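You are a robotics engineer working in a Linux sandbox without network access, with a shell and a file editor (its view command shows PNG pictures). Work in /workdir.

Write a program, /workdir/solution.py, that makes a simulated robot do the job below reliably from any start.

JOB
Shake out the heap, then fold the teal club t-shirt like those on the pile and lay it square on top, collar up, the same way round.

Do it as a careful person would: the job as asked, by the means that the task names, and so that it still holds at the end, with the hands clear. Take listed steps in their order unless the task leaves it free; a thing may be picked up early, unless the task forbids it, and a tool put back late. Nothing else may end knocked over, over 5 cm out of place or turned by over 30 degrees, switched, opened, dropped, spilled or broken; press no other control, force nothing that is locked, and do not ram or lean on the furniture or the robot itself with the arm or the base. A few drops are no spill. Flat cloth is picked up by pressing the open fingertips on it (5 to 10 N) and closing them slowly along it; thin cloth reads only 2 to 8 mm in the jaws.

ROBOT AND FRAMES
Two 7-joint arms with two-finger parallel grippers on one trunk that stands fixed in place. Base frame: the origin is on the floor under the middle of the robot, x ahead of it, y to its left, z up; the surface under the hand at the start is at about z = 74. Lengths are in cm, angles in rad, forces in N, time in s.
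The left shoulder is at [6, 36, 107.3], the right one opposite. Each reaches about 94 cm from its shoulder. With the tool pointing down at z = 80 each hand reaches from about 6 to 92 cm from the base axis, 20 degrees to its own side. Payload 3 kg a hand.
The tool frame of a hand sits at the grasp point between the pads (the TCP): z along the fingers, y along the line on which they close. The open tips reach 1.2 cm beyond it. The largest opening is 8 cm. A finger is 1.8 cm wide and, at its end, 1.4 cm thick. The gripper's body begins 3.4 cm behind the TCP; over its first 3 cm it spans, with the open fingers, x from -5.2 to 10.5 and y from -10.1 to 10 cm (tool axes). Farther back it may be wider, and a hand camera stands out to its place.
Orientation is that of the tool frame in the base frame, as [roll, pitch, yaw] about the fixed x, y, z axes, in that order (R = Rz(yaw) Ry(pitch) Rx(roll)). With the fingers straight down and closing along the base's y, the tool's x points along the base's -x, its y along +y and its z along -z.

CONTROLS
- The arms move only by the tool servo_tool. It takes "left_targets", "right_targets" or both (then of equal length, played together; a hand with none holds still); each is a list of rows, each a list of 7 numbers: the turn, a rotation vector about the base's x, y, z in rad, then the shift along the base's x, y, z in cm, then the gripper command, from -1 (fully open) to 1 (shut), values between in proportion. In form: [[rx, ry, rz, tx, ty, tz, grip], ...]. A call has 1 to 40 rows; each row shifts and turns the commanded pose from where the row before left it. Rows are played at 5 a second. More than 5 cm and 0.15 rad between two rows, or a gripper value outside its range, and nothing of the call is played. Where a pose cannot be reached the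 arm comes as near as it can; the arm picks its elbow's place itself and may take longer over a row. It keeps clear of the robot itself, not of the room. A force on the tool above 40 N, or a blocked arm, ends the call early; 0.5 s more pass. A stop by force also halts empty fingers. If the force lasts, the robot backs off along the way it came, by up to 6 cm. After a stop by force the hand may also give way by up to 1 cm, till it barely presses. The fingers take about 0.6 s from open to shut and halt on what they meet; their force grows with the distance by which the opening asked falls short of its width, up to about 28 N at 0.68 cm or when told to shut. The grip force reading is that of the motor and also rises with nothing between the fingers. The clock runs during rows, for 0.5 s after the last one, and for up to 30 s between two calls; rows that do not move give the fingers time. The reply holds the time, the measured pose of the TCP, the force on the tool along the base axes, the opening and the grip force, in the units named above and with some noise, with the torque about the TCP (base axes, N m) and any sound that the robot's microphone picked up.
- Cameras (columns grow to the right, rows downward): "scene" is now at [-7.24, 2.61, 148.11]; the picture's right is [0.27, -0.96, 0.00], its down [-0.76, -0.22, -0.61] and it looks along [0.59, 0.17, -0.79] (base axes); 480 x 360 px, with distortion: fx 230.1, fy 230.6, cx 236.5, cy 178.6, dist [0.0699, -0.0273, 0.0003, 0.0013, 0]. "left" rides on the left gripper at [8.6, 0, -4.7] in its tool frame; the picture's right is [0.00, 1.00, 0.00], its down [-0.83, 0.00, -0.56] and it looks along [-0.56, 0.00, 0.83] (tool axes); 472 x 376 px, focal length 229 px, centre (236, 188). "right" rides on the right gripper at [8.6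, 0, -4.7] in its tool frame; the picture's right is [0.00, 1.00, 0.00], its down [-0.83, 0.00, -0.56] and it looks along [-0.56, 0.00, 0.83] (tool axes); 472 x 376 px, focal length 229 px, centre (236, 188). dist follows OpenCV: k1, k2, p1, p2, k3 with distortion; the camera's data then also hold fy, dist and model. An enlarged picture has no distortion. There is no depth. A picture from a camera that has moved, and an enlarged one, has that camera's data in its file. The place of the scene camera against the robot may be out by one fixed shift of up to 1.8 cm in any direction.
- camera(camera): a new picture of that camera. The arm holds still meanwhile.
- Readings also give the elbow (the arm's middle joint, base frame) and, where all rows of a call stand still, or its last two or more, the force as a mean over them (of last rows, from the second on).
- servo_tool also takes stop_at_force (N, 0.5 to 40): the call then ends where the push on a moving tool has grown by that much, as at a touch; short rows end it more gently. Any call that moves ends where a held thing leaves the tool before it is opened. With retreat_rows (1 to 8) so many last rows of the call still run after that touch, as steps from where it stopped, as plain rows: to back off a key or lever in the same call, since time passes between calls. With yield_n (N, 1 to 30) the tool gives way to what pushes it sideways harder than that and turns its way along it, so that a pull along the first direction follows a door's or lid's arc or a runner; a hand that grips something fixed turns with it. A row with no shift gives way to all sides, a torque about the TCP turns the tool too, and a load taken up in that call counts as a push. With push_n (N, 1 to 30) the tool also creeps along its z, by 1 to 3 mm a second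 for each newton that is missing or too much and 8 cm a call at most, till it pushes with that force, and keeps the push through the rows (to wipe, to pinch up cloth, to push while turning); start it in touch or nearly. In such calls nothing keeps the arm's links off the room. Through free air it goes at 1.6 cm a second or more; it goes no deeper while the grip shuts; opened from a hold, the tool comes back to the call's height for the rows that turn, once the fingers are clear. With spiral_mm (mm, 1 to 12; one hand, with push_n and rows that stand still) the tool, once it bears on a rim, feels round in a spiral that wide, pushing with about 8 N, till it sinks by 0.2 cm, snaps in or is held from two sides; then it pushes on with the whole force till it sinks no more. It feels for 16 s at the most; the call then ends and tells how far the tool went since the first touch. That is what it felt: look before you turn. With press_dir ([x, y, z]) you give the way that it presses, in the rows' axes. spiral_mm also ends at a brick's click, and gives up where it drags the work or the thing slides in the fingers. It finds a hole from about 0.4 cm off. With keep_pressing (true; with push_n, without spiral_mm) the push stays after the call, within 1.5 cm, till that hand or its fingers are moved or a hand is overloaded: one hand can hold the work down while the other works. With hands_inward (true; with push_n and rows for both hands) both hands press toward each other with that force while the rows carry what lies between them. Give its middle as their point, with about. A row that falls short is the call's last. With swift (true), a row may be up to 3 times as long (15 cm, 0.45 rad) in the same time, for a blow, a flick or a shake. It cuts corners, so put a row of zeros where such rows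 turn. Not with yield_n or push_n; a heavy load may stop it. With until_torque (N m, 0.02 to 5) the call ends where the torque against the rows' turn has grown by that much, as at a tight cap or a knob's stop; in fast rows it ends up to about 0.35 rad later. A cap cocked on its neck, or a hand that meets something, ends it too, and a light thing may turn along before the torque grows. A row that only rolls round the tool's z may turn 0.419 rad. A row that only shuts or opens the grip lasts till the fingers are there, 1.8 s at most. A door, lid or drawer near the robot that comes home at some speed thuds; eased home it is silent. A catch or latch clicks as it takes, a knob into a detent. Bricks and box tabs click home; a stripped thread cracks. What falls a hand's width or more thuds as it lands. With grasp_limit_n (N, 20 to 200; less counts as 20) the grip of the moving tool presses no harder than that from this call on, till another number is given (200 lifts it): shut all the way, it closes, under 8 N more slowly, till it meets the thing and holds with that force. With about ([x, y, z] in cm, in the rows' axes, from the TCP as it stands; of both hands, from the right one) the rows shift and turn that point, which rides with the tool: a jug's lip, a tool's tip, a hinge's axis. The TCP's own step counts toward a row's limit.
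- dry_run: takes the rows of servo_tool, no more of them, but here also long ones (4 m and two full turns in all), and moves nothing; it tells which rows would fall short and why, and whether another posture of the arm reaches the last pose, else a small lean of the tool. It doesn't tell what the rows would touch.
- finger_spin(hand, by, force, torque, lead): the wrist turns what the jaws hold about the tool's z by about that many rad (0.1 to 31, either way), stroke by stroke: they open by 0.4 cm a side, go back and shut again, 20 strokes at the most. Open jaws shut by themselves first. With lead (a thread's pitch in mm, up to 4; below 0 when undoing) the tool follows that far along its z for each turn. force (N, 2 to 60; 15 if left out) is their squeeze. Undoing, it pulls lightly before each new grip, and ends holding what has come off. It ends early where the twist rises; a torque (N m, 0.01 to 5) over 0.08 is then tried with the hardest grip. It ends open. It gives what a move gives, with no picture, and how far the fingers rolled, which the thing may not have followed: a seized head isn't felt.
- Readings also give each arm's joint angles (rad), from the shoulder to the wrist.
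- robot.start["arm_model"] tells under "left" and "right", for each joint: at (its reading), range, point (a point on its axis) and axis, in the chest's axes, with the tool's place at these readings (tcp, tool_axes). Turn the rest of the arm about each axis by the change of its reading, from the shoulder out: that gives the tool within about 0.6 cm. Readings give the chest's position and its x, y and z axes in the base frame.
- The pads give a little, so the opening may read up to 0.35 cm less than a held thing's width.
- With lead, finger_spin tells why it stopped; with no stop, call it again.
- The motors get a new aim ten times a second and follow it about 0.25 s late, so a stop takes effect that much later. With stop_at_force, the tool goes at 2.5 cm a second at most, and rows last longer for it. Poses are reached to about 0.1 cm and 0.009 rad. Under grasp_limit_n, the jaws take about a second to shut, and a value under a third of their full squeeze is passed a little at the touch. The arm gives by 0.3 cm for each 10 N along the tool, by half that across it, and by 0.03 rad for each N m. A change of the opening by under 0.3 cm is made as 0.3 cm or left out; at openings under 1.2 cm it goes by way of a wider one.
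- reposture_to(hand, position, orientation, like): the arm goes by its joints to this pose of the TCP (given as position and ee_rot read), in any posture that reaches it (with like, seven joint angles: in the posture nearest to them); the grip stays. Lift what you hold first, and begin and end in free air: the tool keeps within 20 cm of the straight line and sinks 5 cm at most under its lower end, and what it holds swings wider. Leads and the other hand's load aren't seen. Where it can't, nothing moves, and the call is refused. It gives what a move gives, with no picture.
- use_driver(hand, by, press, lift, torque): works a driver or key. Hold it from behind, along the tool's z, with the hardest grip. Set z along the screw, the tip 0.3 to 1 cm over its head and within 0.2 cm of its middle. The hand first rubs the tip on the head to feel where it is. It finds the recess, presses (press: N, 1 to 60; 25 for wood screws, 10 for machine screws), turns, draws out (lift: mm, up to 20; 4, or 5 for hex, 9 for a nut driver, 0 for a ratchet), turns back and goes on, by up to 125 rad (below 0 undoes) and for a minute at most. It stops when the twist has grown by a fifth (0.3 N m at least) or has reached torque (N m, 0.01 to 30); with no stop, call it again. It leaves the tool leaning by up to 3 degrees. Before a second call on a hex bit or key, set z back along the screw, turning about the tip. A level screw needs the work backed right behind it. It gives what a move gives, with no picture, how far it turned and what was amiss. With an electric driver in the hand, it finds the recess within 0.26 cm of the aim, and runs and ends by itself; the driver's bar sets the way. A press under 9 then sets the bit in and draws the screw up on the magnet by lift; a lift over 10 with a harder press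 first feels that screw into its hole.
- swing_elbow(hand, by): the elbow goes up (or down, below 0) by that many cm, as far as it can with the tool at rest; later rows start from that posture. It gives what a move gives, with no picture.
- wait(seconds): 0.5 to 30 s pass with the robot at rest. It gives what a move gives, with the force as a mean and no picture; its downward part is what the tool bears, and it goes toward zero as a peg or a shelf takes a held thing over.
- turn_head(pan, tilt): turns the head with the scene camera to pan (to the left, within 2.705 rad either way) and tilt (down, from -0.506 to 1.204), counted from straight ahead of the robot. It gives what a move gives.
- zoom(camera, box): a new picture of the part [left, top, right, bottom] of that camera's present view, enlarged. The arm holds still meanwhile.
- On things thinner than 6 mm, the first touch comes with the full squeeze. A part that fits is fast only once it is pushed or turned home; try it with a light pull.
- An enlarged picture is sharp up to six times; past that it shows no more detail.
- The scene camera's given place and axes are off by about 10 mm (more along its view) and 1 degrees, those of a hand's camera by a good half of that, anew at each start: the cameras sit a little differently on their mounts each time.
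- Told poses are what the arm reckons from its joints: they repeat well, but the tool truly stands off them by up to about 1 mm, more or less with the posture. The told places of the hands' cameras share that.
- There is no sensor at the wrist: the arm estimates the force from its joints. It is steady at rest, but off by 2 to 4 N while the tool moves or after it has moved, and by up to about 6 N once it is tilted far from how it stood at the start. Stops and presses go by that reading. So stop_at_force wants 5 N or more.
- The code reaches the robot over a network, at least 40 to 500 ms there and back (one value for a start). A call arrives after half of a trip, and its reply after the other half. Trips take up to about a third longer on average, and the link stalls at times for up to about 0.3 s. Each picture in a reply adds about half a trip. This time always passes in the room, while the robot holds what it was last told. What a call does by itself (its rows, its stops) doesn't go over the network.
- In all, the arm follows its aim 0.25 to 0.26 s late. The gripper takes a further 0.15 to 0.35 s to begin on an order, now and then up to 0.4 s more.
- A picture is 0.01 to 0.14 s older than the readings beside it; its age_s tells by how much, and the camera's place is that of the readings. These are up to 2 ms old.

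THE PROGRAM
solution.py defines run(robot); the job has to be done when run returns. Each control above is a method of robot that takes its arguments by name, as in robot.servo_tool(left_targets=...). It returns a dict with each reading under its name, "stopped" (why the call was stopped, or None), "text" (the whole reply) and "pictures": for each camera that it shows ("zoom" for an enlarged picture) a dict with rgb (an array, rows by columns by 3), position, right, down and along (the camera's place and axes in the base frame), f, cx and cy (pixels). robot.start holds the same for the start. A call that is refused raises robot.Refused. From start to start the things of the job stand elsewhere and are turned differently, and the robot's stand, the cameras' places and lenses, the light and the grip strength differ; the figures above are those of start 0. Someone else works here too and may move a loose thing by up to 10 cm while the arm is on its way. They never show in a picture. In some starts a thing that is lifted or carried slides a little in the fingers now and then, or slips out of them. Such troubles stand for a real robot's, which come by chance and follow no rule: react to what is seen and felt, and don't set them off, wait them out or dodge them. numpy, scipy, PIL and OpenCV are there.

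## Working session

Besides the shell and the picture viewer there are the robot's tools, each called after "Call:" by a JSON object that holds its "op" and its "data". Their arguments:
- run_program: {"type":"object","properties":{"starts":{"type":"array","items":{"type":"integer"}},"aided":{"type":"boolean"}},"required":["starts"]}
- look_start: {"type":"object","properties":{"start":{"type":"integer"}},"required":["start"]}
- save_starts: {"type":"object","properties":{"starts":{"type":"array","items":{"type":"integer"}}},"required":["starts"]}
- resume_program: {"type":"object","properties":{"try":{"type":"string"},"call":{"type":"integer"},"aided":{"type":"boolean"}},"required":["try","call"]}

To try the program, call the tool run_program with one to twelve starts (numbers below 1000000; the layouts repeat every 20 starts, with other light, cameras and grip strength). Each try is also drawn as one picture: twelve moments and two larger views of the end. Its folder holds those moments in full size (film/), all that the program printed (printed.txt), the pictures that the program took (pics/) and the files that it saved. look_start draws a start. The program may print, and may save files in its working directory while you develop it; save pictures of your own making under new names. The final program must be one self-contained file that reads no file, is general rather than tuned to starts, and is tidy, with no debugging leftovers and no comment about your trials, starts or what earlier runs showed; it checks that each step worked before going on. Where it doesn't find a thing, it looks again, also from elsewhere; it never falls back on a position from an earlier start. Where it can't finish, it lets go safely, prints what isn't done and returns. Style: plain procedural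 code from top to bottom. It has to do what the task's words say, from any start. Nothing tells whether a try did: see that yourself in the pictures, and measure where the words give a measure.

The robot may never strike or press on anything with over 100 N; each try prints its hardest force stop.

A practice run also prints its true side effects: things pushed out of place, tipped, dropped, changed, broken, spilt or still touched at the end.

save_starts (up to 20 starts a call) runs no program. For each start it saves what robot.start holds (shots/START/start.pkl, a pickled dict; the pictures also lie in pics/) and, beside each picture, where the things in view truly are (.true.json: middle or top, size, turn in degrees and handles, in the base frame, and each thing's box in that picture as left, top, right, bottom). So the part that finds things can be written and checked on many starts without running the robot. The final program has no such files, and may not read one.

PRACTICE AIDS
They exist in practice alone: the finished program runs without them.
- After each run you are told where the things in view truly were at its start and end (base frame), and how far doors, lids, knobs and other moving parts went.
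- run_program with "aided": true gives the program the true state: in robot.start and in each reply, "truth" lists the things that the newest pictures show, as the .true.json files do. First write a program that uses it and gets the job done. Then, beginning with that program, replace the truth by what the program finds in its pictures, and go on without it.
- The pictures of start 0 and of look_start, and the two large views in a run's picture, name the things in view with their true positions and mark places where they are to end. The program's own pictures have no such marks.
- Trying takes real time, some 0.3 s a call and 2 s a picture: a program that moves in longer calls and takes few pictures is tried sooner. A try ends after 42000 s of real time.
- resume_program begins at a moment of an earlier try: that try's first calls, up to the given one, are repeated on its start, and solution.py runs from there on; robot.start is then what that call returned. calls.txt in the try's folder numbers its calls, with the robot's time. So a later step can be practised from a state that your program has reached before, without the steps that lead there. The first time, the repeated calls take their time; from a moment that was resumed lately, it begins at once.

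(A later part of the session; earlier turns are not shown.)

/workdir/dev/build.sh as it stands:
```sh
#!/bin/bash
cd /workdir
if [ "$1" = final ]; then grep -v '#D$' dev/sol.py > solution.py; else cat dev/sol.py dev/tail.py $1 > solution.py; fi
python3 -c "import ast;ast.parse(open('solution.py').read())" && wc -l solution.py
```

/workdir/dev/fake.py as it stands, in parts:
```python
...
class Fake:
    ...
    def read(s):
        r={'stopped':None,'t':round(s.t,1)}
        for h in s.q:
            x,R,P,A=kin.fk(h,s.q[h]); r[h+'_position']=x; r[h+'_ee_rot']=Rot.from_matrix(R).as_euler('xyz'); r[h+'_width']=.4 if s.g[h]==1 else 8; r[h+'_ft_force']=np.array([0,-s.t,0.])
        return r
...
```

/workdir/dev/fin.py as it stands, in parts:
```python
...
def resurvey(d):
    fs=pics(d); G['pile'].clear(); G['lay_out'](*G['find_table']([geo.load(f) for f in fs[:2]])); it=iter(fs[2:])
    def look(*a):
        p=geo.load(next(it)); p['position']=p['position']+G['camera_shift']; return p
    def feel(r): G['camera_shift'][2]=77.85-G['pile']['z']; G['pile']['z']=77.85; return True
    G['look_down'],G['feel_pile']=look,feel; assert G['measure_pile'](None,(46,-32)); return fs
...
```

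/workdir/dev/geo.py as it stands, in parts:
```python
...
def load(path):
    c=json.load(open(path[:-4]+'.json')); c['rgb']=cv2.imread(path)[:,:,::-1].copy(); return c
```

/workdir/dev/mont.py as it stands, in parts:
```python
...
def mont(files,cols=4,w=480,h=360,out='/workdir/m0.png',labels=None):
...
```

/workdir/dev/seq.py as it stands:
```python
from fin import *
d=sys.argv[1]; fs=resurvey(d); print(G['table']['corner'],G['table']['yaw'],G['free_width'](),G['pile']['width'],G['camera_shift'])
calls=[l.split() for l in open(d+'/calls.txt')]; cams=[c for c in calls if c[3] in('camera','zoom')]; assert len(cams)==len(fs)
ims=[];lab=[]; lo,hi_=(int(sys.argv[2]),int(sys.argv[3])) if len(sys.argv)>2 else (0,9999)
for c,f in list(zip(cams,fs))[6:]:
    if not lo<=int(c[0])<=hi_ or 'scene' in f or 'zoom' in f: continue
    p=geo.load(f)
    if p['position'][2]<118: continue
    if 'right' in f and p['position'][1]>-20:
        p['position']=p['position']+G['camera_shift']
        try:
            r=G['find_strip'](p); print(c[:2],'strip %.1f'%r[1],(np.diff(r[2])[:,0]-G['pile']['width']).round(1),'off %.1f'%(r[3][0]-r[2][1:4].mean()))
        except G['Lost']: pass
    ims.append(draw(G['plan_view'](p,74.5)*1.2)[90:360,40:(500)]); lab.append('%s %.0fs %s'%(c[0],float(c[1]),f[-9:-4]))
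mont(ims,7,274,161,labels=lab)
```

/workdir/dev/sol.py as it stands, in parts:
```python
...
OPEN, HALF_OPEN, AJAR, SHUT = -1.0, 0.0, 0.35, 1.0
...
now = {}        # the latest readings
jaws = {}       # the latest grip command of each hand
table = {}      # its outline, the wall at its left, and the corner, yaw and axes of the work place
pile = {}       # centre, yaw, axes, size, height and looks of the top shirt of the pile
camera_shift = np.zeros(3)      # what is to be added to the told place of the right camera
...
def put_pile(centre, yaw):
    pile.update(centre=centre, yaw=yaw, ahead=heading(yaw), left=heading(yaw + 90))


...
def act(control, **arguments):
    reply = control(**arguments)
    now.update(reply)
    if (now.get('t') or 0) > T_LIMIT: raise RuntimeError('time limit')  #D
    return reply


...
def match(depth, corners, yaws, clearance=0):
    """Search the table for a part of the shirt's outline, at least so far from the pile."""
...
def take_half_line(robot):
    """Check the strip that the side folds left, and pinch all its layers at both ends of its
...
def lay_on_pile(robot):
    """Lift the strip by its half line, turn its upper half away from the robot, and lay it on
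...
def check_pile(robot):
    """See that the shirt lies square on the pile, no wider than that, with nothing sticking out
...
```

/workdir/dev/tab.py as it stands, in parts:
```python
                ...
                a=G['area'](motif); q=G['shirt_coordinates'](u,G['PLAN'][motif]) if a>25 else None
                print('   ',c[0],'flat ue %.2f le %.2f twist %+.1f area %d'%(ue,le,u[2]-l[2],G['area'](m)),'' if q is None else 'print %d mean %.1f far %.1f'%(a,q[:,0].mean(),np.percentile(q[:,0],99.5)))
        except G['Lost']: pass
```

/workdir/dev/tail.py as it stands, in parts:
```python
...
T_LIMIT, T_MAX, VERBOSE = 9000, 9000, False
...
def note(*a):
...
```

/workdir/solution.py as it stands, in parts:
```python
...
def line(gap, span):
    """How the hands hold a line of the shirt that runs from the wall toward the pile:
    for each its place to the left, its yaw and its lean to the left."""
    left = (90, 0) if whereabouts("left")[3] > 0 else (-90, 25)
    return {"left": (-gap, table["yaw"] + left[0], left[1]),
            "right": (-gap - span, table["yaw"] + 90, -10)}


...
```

```bash
cd /workdir && cat > dev/mkstate2.py <<'E'
# mkstate2.py RUN -> source that restores table, pile, camera_shift (final-build runs)
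from fin import *
import pickle,zlib,base64
resurvey(sys.argv[1]); t,p,c=G['table'],G['pile'],G['camera_shift']
p['looks']=np.round(p['looks'])
b=base64.b64encode(zlib.compress(pickle.dumps((t,p,c)))).decode()
print(f'''

def restore(robot, grip=OPEN):
    global VERBOSE, T_LIMIT
    import zlib, base64
    t, p, c = pickle.loads(zlib.decompress(base64.b64decode("{b}")))
    table.update(t); pile.update(p); camera_shift[:] = c; VERBOSE = True; T_LIMIT = 9999
    now.update(robot.start); jaws.update(left=grip, right=grip)
    act(robot.wait, seconds=0.5)
''')
E
python3 dev/mkstate2.py runs/030_start51 > /tmp/st.py; cat > /tmp/x.py <<'E'

def job(robot):
    restore(robot)
    take_half_line(robot)
E
cat /tmp/st.py /tmp/x.py > /tmp/extra.py; dev/build.sh /tmp/extra.py
```

```text
1239 solution.py
```

Call:
{"op": "resume_program", "data": {"try": "030_start51", "call": 86}}

```text
start 51: the program ran to its end; ended at 235 s after 9 calls; force stops 0; side effects: club tee is still touched; picture: runs/031_start51/film.png
truly, at the start (base frame, cm): teal club t-shirt middle [45.5, 6.9, 78.4], its own corners (two of the hem, then the upper outer ends) [[54.8, 8.1, 74.3], [44.6, 5.0, 74.2], [53.0, 19.8, 75.2], [52.7, 1.3, 74.1]], the middle of its top edge [34.5, 9.6, 74.4], 12% lying open; yellow cloth middle [75.0, -36.0, 76.6], its own corners [[72.8, -36.1, 74.1], [78.8, -46.0, 75.6], [80.9, -27.4, 76.0], [76.1, -22.1, 74.2]], 21% lying open; folded club t-shirt middle [47.3, -32.9, 76.9], turned -85.0 degrees; folded club t-shirt middle [48.0, -33.0, 74.9], turned -86.0 degrees
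truly, at the end (base frame, cm): teal club t-shirt middle [46.5, 20.7, 74.8], its own corners (two of the hem, then the upper outer ends) [[41.1, -11.9, 74.2], [51.6, -13.1, 74.2], [40.9, 37.1, 74.6], [53.5, 35.5, 74.1]], the middle of its top edge [46.0, 49.2, 74.2], 46% lying open
strip len 69.1 near [7.2 6.6 6.3 5.8 5.6 5.8 6.1] excess [-2.  -2.4 -2.7 -2.6 -2.6 -3.  -3.1] off -0.5
pinch pinch_layers {'l': ([36.6, 17.9, 75.8], 0.71), 'r': ([56.0, 17.0, 75.6], 0.61)} [(75.79, 6.3), (75.62, 6.5)] 10.2 
calls 9 sim 235.4 real 216
```

```bash
cd /workdir && cat > /tmp/x.py <<'E'

def job(robot):
    note('start', robot.start['left_width'], robot.start['right_width'], robot.start['stopped'], robot.start['left_position'], robot.start['right_position'])
    restore(robot, SHUT)
    note('after wait', now['left_width'], now['right_width'])
    put_pile(pile['centre'] + 0.2 * pile['ahead'], pile['yaw'])
    lay_on_pile(robot)
    check_pile(robot)
E
cat /tmp/st.py /tmp/x.py > /tmp/extra.py; dev/build.sh /tmp/extra.py
```

```text
1243 solution.py
```

Call:
{"op": "resume_program", "data": {"try": "030_start51", "call": 93}}

```text
start 51: the program ran to its end; ended at 263 s after 10 calls; force stops 0; side effects: none; picture: runs/032_start51/film.png
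truly, at the start (base frame, cm): teal club t-shirt middle [45.5, 6.9, 78.4], its own corners (two of the hem, then the upper outer ends) [[54.8, 8.1, 74.3], [44.6, 5.0, 74.2], [53.0, 19.8, 75.2], [52.7, 1.3, 74.1]], the middle of its top edge [34.5, 9.6, 74.4], 12% lying open; yellow cloth middle [75.0, -36.0, 76.6], its own corners [[72.8, -36.1, 74.1], [78.8, -46.0, 75.6], [80.9, -27.4, 76.0], [76.1, -22.1, 74.2]], 21% lying open; folded club t-shirt middle [47.3, -32.9, 76.9], turned -85.0 degrees; folded club t-shirt middle [48.0, -33.0, 74.9], turned -86.0 degrees
truly, at the end (base frame, cm): teal club t-shirt middle [46.6, -32.5, 79.5], its own corners (two of the hem, then the upper outer ends) [[59.9, -27.4, 79.0], [59.8, -38.5, 79.0], [55.8, -28.8, 81.0], [53.5, -34.1, 79.0]], the middle of its top edge [64.2, -28.5, 78.1], 28% lying open; folded club t-shirt middle [47.3, -32.9, 76.9], turned -85.0 degrees; folded club t-shirt middle [48.0, -33.0, 74.9], turned -86.0 degrees
after wait 0.83 0.48
top shirt 0.93 [1. 1.] 1
PLACED print [1. 1.] 1 far 1.1 near -0.5 left [-0.5 -0.1  0.1  0.5  0.7] right [-1.1 -0.8 -0.2  0.4  0.3] bulge 0.3 wide 0.9 t 261.5
collar [-1.5   -1.125  8.5  ] 0.047
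calls 10 sim 261.5 real 540
```

```bash
cd /workdir && cp dev/final_030.py solution.py && cat > dev/t_neck.py <<'E'
from fin import *
ims=[];lab=[]
def view(p,pose,z,lo=-8,hi=22,k=6):
    a=np.arange(-24,24,1/k); dn=np.arange(lo,hi,1/k); pts=G['on_shirt'](pose,np.stack(np.meshgrid(a,dn),-1))
    im=G['sample'](p,G['at_height'](pts,z))[0]; im=np.clip(im*110/np.median(im[90:,100:180,1]),0,255).astype(np.uint8)[...,::-1].copy()
    for x in (-13.9,0,13.9): cv2.line(im,(int((x+24)*k),0),(int((x+24)*k),40),(0,0,255),1)
    return im
for d in sys.argv[1:]:
    fs=resurvey(d); calls=[l.split() for l in open(d+'/calls.txt')]; cams=[c for c in calls if c[3] in('camera','zoom')]
    for i,(c,f) in enumerate(zip(cams,fs)):
        if i<8 or 'right' not in f: continue
        p=geo.load(f)
        if p['position'][2]<118 or p['position'][1]<-20: continue
        p['position']=p['position']+G['camera_shift']
        try: r=G['find_strip'](p)
        except G['Lost']: continue
        if i+1>=len(fs) or 'right' not in fs[i+1]: continue
        q=geo.load([g for g in fs[:i] if 'left' in g][-1]); depth=G['depth_map'](G['find_shirt'](q))
        u=G['refine'](depth,G['UPPER'],G['match'](depth,G['OUTLINE'],range(-28,29,4))[0])[0]
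        e=geo.load(fs[i+1]); e['position']=e['position']+G['camera_shift']; P=G['pile']
        sp=r[0].copy(); sp[:2]=G['on_shirt'](sp,(r[2][3].mean(),0))
        ims+=[view(q,u,74.5),view(p,sp,75),view(e,np.array([*(P['centre']+P['length']/2*P['ahead']),P['yaw']-90]),79.55)]
        lab+=[d[5:]+' '+c[0],'','%.1f'%G['find_collar'](e,79.55)]
mont(ims,6,288,180,labels=lab)
E
python3 dev/t_neck.py runs/030_start*
```

```text
(no output)
```

View /workdir/m0.png

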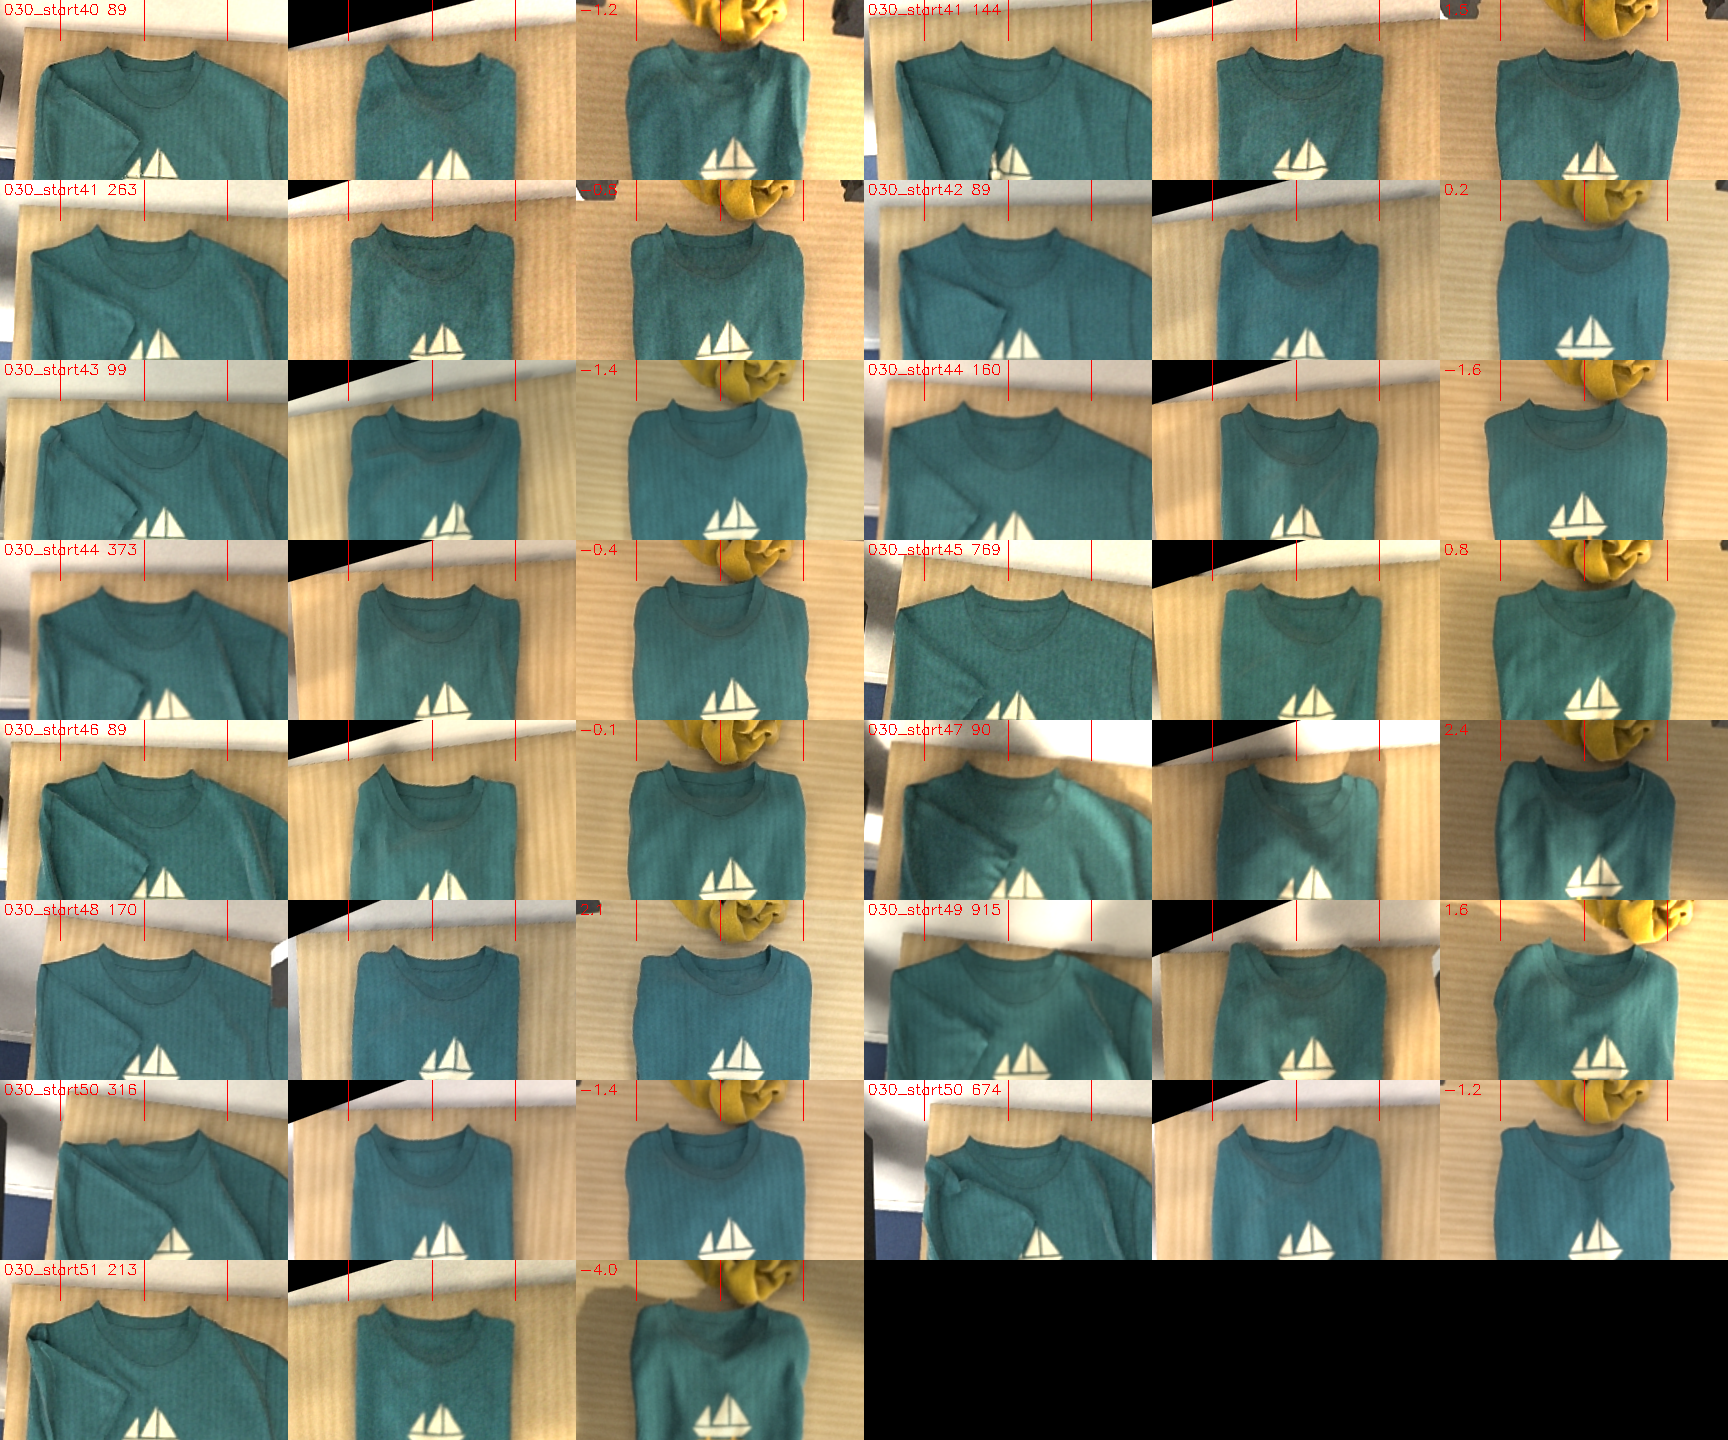

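```bash
cd /workdir && python3 - <<'E'
import glob,re
for f in sorted(glob.glob('runs/02[1-9]*/log.txt')):
    L=open(f).read().split('\n')
    for i,l in enumerate(L):
        if 'LOST' in l and 'slipped' in l:
            print('=====',f)
            k=[j for j in range(i) if re.match(r'\[\d+\]',L[j])][-4]
            for m in L[k:i+1]:
                if 'TRUE' in m: continue
                print(re.sub(r' elb.*','',m)[:170])
E
grep -h LOST runs/02[1-9]*/log.txt | sed 's/ t [0-9.]*$//' | sort | uniq -c
```

```text
===== runs/028_start32/log.txt
[135] servo_tool take_side/stretch rows 19 real 45 t 387.1 stopped in row 12 (right hand): the force on the tool changed by as much as was asked; the commanded pose now l
     l [ 64.   47.5 138. ] w 0.21 F [-2.0, -2.0, 1.9]
     r [ 63.9 -33.2 137.8] w 0.5 F [0.6, 3.3, 0.3]
  # stretch 77.0 -> 80.8 [-1.2 -2.2  1.1] [0.6, 3.3, 0.3]
[136] servo_tool stretch/carry rows 1 real 10 t 388.2 
     l [ 64.   47.6 138. ] w 0.21 F [-1.5, -0.7, 1.6]
     r [ 63.9 -30.7 138. ] w 0.5 F [0.8, 1.5, 1.4]
[137] servo_tool take_side/stretch/shake rows 8 real 28 t 391.1 
     l [ 63.9  47.7 138.2] w 0.21 F [-1.5, 0.0, 2.9]
     r [ 63.9 -30.6 138.1] w 0.5 F [1.5, 1.1, -0.9]
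  #    holds [45, 4, 56, 80, 72] [54, 77, 66, 2, 34]
[138] servo_tool take_side/carry rows 13 real 41 t 394.7 stopped in row 13 (left hand): the held thing left the tool; the commanded pose is now the measured one
     l [32.1 47.7 84.9] w 0.06 F [-0.1, 1.4, 0.5]
     r [ 32.1 -30.6  85. ] w 0.5 F [2.8, 0.6, -0.2]
  # LOST the shirt slipped from a hand t 394.7
===== runs/028_start37/log.txt
[71] servo_tool pinch_layers/pinch rows 11 real 10 t 165.0 
     l [54.  48.7 75.9] w 4.97 F [0.2, 0.1, 0.5]
     r [59.4 -9.4 75.9] w 4.97 F [0.1, 1.1, 1.7]
[72] servo_tool take_line/pinch_layers/pinch rows 4 real 22 t 166.5 
     l [54.  48.6 75.5] w 4.97 F [-1.9, -1.1, 6.2]
     r [59.4 -9.4 75.6] w 4.97 F [-0.3, 1.6, 4.8]
[73] servo_tool take_line/pinch_layers/pinch rows 8 real 130 t 174.7 
     l [54.  48.6 75.5] w 0.76 F [-0.8, -0.5, 6.8]
     r [59.5 -9.5 75.6] w 0.7 F [0.9, 2.2, 7.0]
  # pinch pinch_layers {'l': ([54.0, 48.6, 75.5], 0.76), 'r': ([59.5, -9.5, 75.6], 0.7)} [(75.53, 6.2), (75.63, 4.8)] 8.2 
[74] servo_tool fold_sides/take_line rows 10 real 33 t 176.2 stopped in row 5 (left hand): the held thing left the tool; the commanded pose is now the measured one
     l [57.  47.7 98. ] w 0.0 F [-0.3, 0.4, 0.8]
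     r [ 58.3 -11.7  97.8] w 0.34 F [1.3, 1.0, -0.5]
  # SHORT {'l': ([57.0, 48.0, 98.0], [58.0, 47.0, 134.0]), 'r': ([58.0, -12.0, 98.0], [58.0, -12.0, 134.0])} stopped in row 5 (left hand): the held thing left the tool; t
  # LOST the shirt slipped from a hand t 176.2
      2   # LOST the arms were held up
      5   # LOST the shirt does not lie flat
     14   # LOST the shirt does not lie square on the pile
      2   # LOST the shirt slipped from a hand
      3   # LOST the shirt sticks out from the pile
      1   # LOST the side could not be pinched
      4   # LOST the sides are not folded evenly
     14   # LOST the sleeve could not be pinched
      5   # LOST the tip of the shirt could not be pinched
```

```bash
cd /workdir && sed -i "s/print('   ',c\[0\],'flat ue/print('   ',c[0],'span %.1f'%np.linalg.norm(G['on_shirt'](u,G['SHOULDER_HOLD'])-G['on_shirt'](l,G['HEM_CORNER']-2)),'flat ue/" dev/tab.py && python3 dev/tab.py runs/030_start* runs/028_start* runs/026_start* > /tmp/tab.txt; awk '/^runs/{d=$1} /span/{print $3, d, $0}' /tmp/tab.txt | sort -n | head -30 | cut -c1-150; python3 dev/seq.py runs/030_start45 >/dev/null
```

```text
42.0 runs/030_start49     802 span 42.0 flat ue 0.64 le 1.07 twist +11.6 area 2680 print 98 mean 0.1 far 7.3
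46.2 runs/030_start49     149 span 46.2 flat ue 0.49 le 0.68 twist +8.9 area 2406 
48.0 runs/028_start35     127 span 48.0 flat ue 0.21 le 0.66 twist -2.2 area 2300 print 111 mean -0.0 far 7.6
49.2 runs/030_start49     245 span 49.2 flat ue 0.64 le 0.26 twist +0.2 area 2432 print 109 mean 3.9 far 11.6
52.7 runs/028_start37     246 span 52.7 flat ue 0.76 le 0.12 twist -5.1 area 2612 print 105 mean 7.5 far 15.1
52.8 runs/030_start49     889 span 52.8 flat ue 0.39 le 0.26 twist -0.9 area 2899 
53.5 runs/028_start37     236 span 53.5 flat ue 0.59 le 0.11 twist -9.5 area 2620 
53.9 runs/030_start49     667 span 53.9 flat ue 0.48 le 0.18 twist +5.0 area 2857 
54.6 runs/030_start50     289 span 54.6 flat ue 0.31 le 0.34 twist +2.7 area 2762 
54.7 runs/028_start34     59 span 54.7 flat ue 0.54 le 0.28 twist +2.4 area 2860 
55.1 runs/030_start44     336 span 55.1 flat ue 0.63 le 0.64 twist +20.9 area 2640 print 117 mean -0.1 far 7.3
55.1 runs/030_start50     90 span 55.1 flat ue 0.40 le 0.36 twist +19.1 area 2483 print 101 mean 2.3 far 9.6
55.2 runs/028_start37     225 span 55.2 flat ue 0.58 le 0.22 twist +14.6 area 2393 print 100 mean 4.7 far 12.1
55.3 runs/030_start50     100 span 55.3 flat ue 0.48 le 0.45 twist -0.1 area 2721 
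55.3 runs/030_start50     648 span 55.3 flat ue 0.28 le 0.50 twist +10.3 area 2731 
55.5 runs/028_start35     59 span 55.5 flat ue 0.63 le 0.14 twist +33.3 area 2456 print 111 mean -0.6 far 7.0
55.5 runs/028_start35     64 span 55.5 flat ue 0.62 le 0.14 twist +33.2 area 2456 print 111 mean -0.5 far 7.1
55.5 runs/030_start45     228 span 55.5 flat ue 0.55 le 0.55 twist +20.1 area 2626 print 101 mean 0.5 far 8.0
55.5 runs/030_start50     111 span 55.5 flat ue 0.64 le 0.10 twist +5.3 area 2485 print 104 mean 6.1 far 13.5
55.6 runs/028_start35     65 span 55.6 flat ue 0.63 le 0.13 twist +33.4 area 2458 print 112 mean -0.5 far 7.0
55.6 runs/030_start50     658 span 55.6 flat ue 0.49 le 0.08 twist -5.2 area 2525 print 90 mean 5.2 far 12.1
55.7 runs/030_start46     62 span 55.7 flat ue 0.36 le 0.19 twist +3.3 area 2972 
55.8 runs/030_start50     299 span 55.8 flat ue 0.49 le 0.09 twist +2.4 area 2626 print 86 mean 4.4 far 11.0
56.0 runs/026_start20     64 span 56.0 flat ue 0.61 le 0.23 twist +0.9 area 2979 
56.1 runs/026_start36     59 span 56.1 flat ue 0.57 le 0.68 twist +15.0 area 2609 print 101 mean 0.8 far 8.1
56.1 runs/030_start44     347 span 56.1 flat ue 0.40 le 0.23 twist -3.4 area 2999 
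56.1 runs/030_start49     899 span 56.1 flat ue 0.45 le 0.27 twist +0.7 area 2985 print 110 mean 2.2 far 10.0
56.3 runs/030_start50     551 span 56.3 flat ue 0.64 le 0.08 twist +3.8 area 2730 print 97 mean 3.6 far 10.7
56.4 runs/026_start31     184 span 56.4 flat ue 0.48 le 0.44 twist +13.7 area 2611 
56.5 runs/030_start41     117 span 56.5 flat ue 0.69 le 0.53 twist +19.8 area 2605 
```

View /workdir/m0.png

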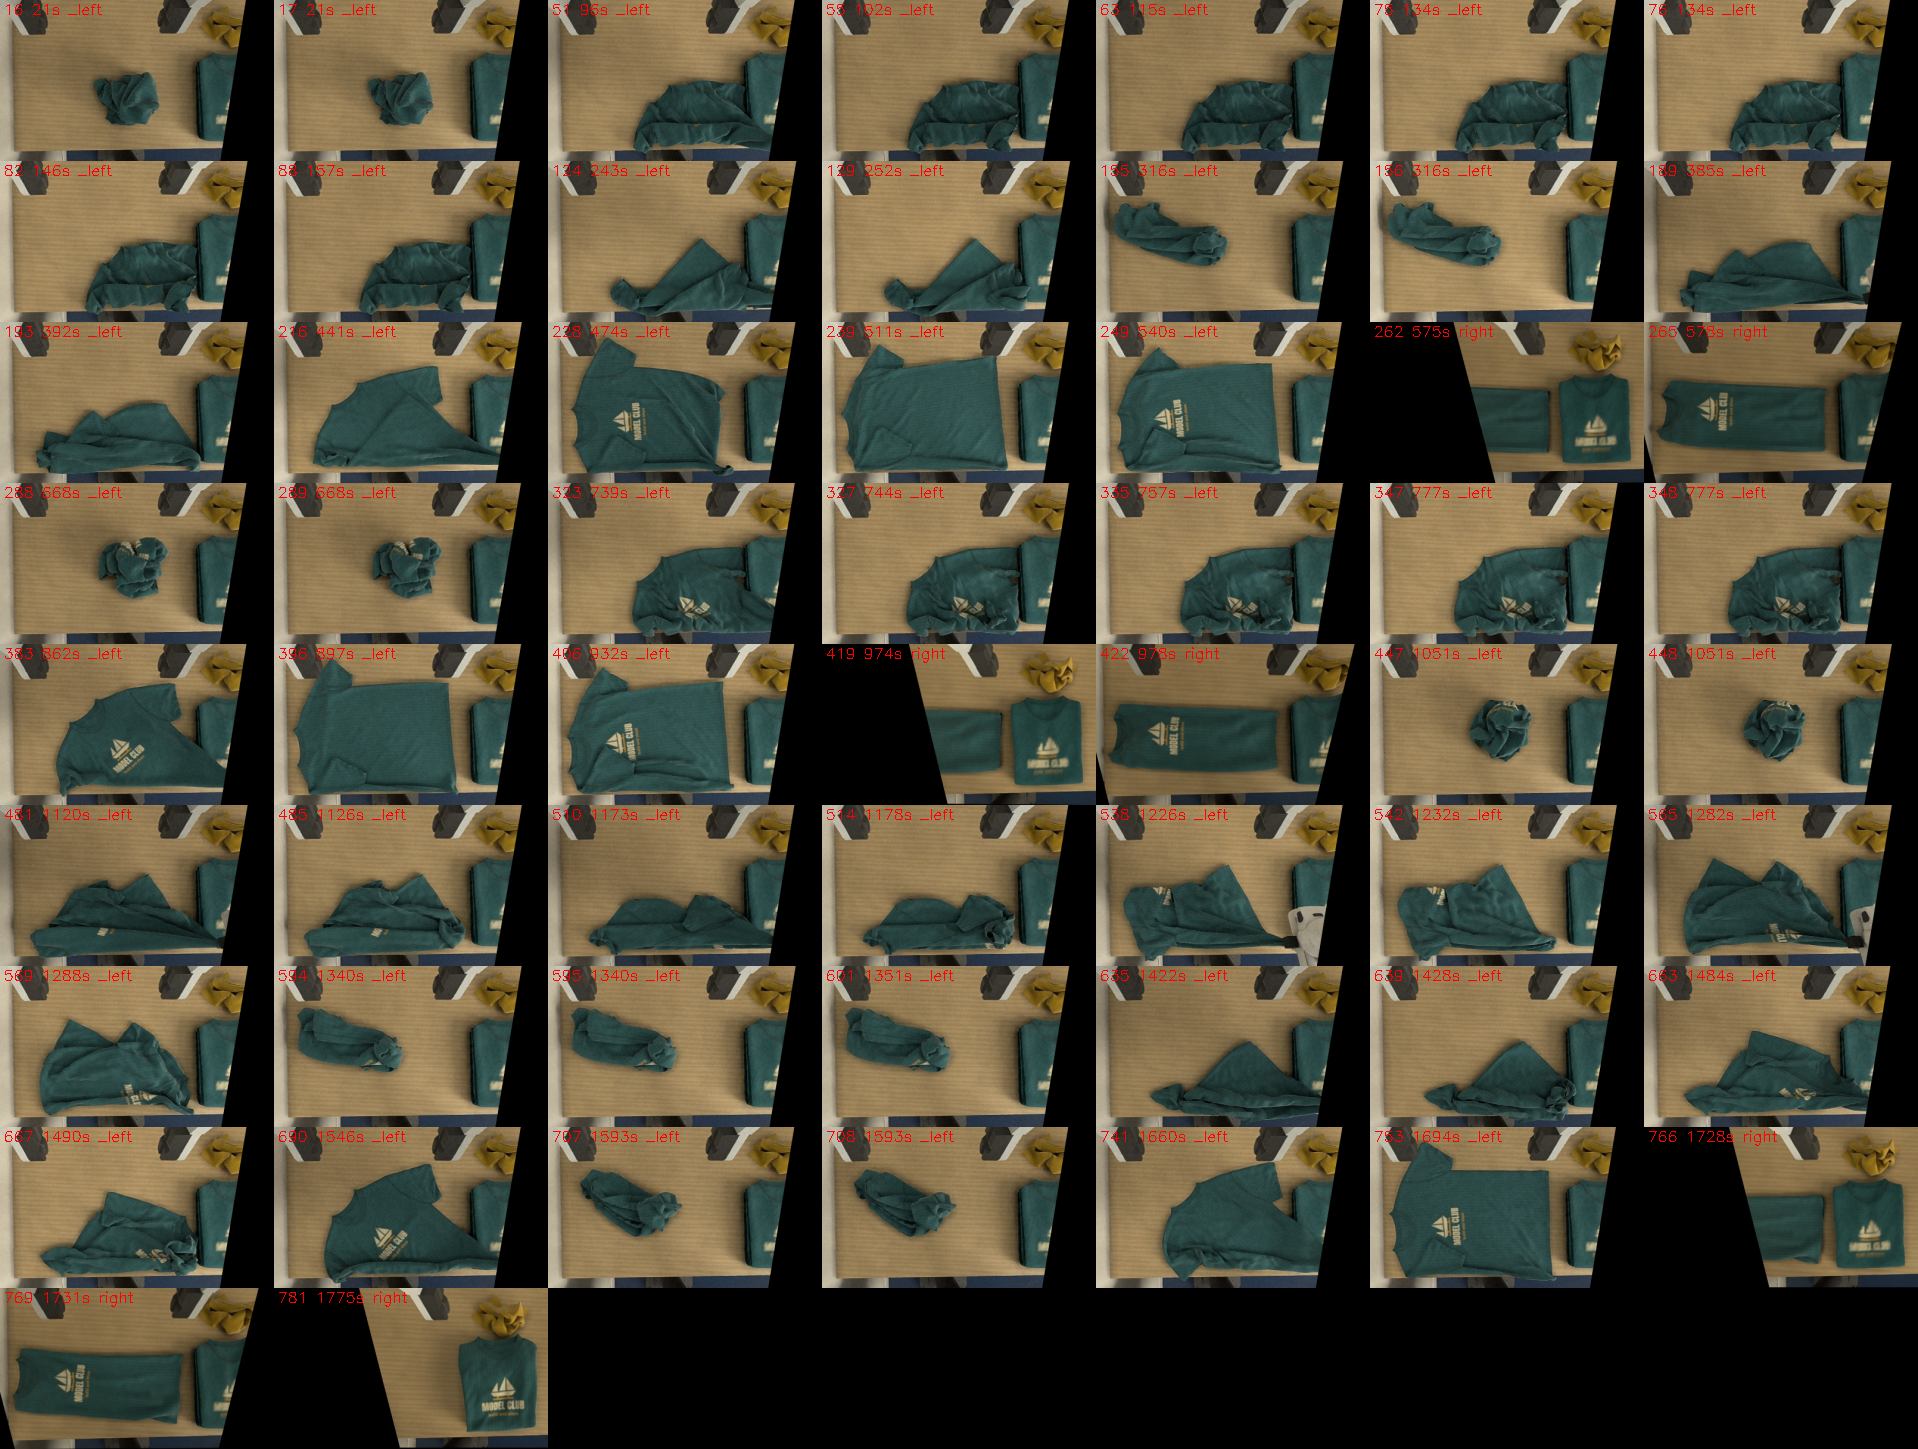

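```bash
cd /workdir && python3 - <<'E'
def dur(d,a,b):
    c=[l.split() for l in open(f'runs/030_start{d}/calls.txt')]
    print(d,' '.join('%s:%s%.1f'%(c[i][0],c[i][3][0] if c[i][3][0]!='s' else '',float(c[i][1])-float(c[i-1][1])) for i in range(a-1,b)))
for d,e in ((45,51),(45,323),(49,50),(49,467),(45,383),(45,741),(40,50),(42,50),(45,216),(49,655)): dur(d,e-12,e)
dur(45,143,155);dur(45,582,594);dur(45,690,707);dur(49,347,359)
E
python3 - <<'E'
import glob,re
for f in sorted(glob.glob('/workdir/runs/02[68]*/log.txt')):
    L=open(f).read().split('\n'); out=[]
    for i,l in enumerate(L):
        if l.startswith('  # stretch'):
            w=re.findall(r'-?\d+\.?\d*',l); out.append('%.0f>%.0f(%s,%s)'%(float(w[0]),float(w[1]),w[3],w[6]))
        if 'stretch/shake' in l:
            F=[eval(re.search(r'F (\[.*?\])',L[i+k]).group(1))[1] for k in (1,2)]; out.append('=%.1f |'%((F[1]-F[0])/2))
    print(f[14:-8],' '.join(out))
E
```

```text
45 39:3.2 40:8.4 41:2.6 42:2.4 43:1.6 44:0.8 45:2.5 46:3.3 47:c0.1 48:2.5 49:1.6 50:r3.2 51:c0.1
45 311:2.3 312:8.6 313:2.6 314:2.9 315:3.4 316:0.8 317:2.5 318:3.2 319:c0.1 320:1.3 321:1.7 322:r3.3 323:c0.1
49 38:c0.1 39:2.0 40:4.8 41:2.7 42:7.9 43:0.8 44:2.5 45:3.2 46:c0.1 47:2.2 48:1.9 49:r3.3 50:c0.1
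49 455:c0.0 456:2.4 457:8.0 458:3.5 459:5.9 460:0.8 461:2.4 462:3.4 463:c0.0 464:2.2 465:1.4 466:r3.4 467:c0.0
45 371:c0.1 372:2.5 373:8.6 374:3.4 375:5.2 376:0.8 377:2.5 378:3.4 379:c0.1 380:1.5 381:1.6 382:r3.3 383:c0.1
45 729:c0.1 730:2.1 731:3.0 732:2.6 733:7.6 734:0.8 735:2.5 736:3.4 737:c0.1 738:1.5 739:1.6 740:r3.3 741:c0.1
40 38:c0.1 39:2.0 40:4.4 41:3.2 42:7.0 43:0.8 44:2.5 45:3.2 46:c0.1 47:1.2 48:1.6 49:r3.2 50:c0.1
42 38:c0.1 39:2.2 40:8.6 41:3.6 42:4.6 43:0.9 44:3.4 45:3.5 46:c0.1 47:1.5 48:1.7 49:r3.2 50:c0.1
45 204:c0.1 205:2.3 206:7.6 207:3.5 208:3.8 209:0.8 210:2.5 211:3.2 212:c0.1 213:1.2 214:1.9 215:r3.2 216:c0.1
49 643:c0.1 644:2.4 645:8.0 646:3.6 647:4.6 648:0.8 649:2.5 650:3.3 651:c0.1 652:2.0 653:1.4 654:r3.4 655:c0.1
45 143:8.8 144:3.6 145:4.4 146:1.6 147:2.2 148:r3.3 149:1.2 150:3.0 151:1.2 152:1.7 153:r2.8 154:2.6 155:c0.1
45 582:8.0 583:2.6 584:1.5 585:1.4 586:2.1 587:r3.4 588:1.0 589:3.1 590:1.3 591:1.7 592:r2.7 593:2.6 594:c0.1
45 690:c0.0 691:2.8 692:1.4 693:13.6 694:2.8 695:3.8 696:2.0 697:0.8 698:1.6 699:2.7 700:r2.5 701:1.2 702:3.0 703:1.3 704:2.4 705:r2.8 706:2.6 707:c0.1
49 347:7.6 348:2.9 349:3.8 350:1.5 351:2.2 352:r3.4 353:1.2 354:3.0 355:1.2 356:1.7 357:r2.7 358:2.6 359:c0.0
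026_start17 66>77(-0.4,3.0) 66>77(-0.1,3.2) =2.2 | 62>64(-1.6,5.6) =2.6 |
026_start20 74>84(-5.1,3.9) =2.5 | 62>63(-3.2,1.8) =0.7 |
026_start23 66>68(-0.9,4.2) 66>71(-0.8,4.3) =1.3 | 62>56(-1.7,5.8) =1.6 | 77>89(0.8,2.4) 77>89(0.,2.6) =0.5 | 74>76(-0.9,3.0) 74>79(-1.1,3.7) =1.2 | 77>73(0.3,4.6) 77>74(1.1,5.5) =2.2 | 62>62(-2.9,2.9) =-0.2 |
026_start25 77>74(-2.4,7.1) =4.0 | 77>76(-2.7,5.5) =3.5 | 62>62(-3.6,3.8) =1.6 | 76>74(-3.3,5.0) =3.4 | 71>76(-2.6,4.6) =2.3 | 62>62(-3.8,4.5) =2.2 |
026_start26 71>80(-2.4,4.9) =2.5 | 62>63(-4.4,5.1) =1.6 |
026_start27 77>81(-0.2,2.6) 77>83(-0.4,4.8) =3.0 | 62>61(-3.5,2.5) =1.0 |
026_start31 77>80(-2.2,2.0) =2.0 | 62>59(-1.3,3.0) =1.1 | 72>74(-2.6,3.6) =2.2 | 77>74(-1.1,3.0) 77>78(-2.2,4.9) =5.0 | 62>60(-1.8,3.1) =1.1 |
026_start33 68>80(-2.3,0.5) =-0.2 | 62>65(-2.9,3.9) =0.5 |
026_start36 77>83(-4.3,5.4) =2.2 | 62>60(-5.,4.8) =1.9 |
026_start38 77>77(-1.1,1.9) 77>80(-1.2,4.6) =2.6 | 62>60(-2.6,3.4) =1.0 |
026_start39 76>81(-3.4,2.3) =2.4 | 62>63(-1.7,2.0) =1.3 |
026_start9 77>75(-1.4,0.1) =2.5 | 62>58(-0.7,3.4) 62>59(-1.2,5.1) =3.2 |
028_start19 77>77(-5.1,4.0) =2.4 | 77>78(-2.7,4.7) =3.2 | 77>73(-1.3,6.8) =3.0 | 62>62(-1.6,3.0) =0.4 |
028_start21 68>79(-1.9,2.0) =0.8 | 62>64(-3.9,5.3) =1.9 |
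028_start22 77>81(-3.2,5.6) =3.9 | 62>59(-2.9,5.6) =3.2 |
028_start24 67>66(-5.2,2.1) =2.2 | 77>84(-5.2,4.7) =5.3 | 62>63(-3.,5.2) =2.4 |
028_start28 75>76(-1.1,3.4) 75>79(-2.5,5.1) =2.8 | 62>59(-2.6,2.3) =1.4 |
028_start30 71>70(-1.,1.9) 71>74(-2.9,3.8) =2.4 | 72>79(-2.2,4.2) =2.0 | 77>76(-1.7,3.5) =2.5 | 77>72(0.3,0.3) 77>78(-2.6,2.6) =2.3 | 62>62(-3.5,1.6) =0.2 |
028_start32 74>85(-4.4,4.5) =2.3 | 62>64(-3.2,3.4) =1.6 | 77>81(-2.2,3.3) =0.6 | 71>82(-3.7,3.7) =1.4 | 62>63(-2.9,3.3) =1.7 |
028_start33 65>70(-5.5,3.8) =0.7 | 70>76(-2.3,2.9) =0.7 | 75>81(-3.1,2.0) =1.6 | 62>65(-4.8,3.6) =1.2 |
028_start34 77>81(-2.6,4.8) =1.4 | 62>63(-3.8,5.7) =1.4 |
028_start35 67>78(-1.6,3.4) =1.6 | 62>61(-3.5,2.8) =0.6 | 71>82(-2.9,3.3) =2.0 | 72>75(-1.3,2.3) =1.7 | 62>64(-4.6,3.2) =2.0 | 63>72(-2.1,2.3) =1.8 | 72>72(-3.1,3.8) =1.3 | 69>69(-2.5,2.7) =1.9 |
028_start37 71>80(-3.,3.3) =1.4 | 62>62(-1.2,5.3) =0.6 | 75>78(-2.9,4.7) =2.5 | 68>75(-2.,6.5) =2.2 | 76>76(-4.2,4.2) =3.5 | 62>59(-0.4,0.8) 62>60(0.7,3.8) =0.8 | 66>75(-3.,2.9) =2.3 |
028_start38 77>72(-0.5,6.7) 77>74(-2.1,7.5) =4.9 | 75>81(-2.,2.5) =1.3 | 77>74(-1.6,6.6) =2.8 | 71>74(-2.2,2.8) =0.8 | 62>62(-2.,1.8) =0.4 | 66>75(-2.9,4.1) =0.8 | 72>76(-1.6,1.1) =1.1 |
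```

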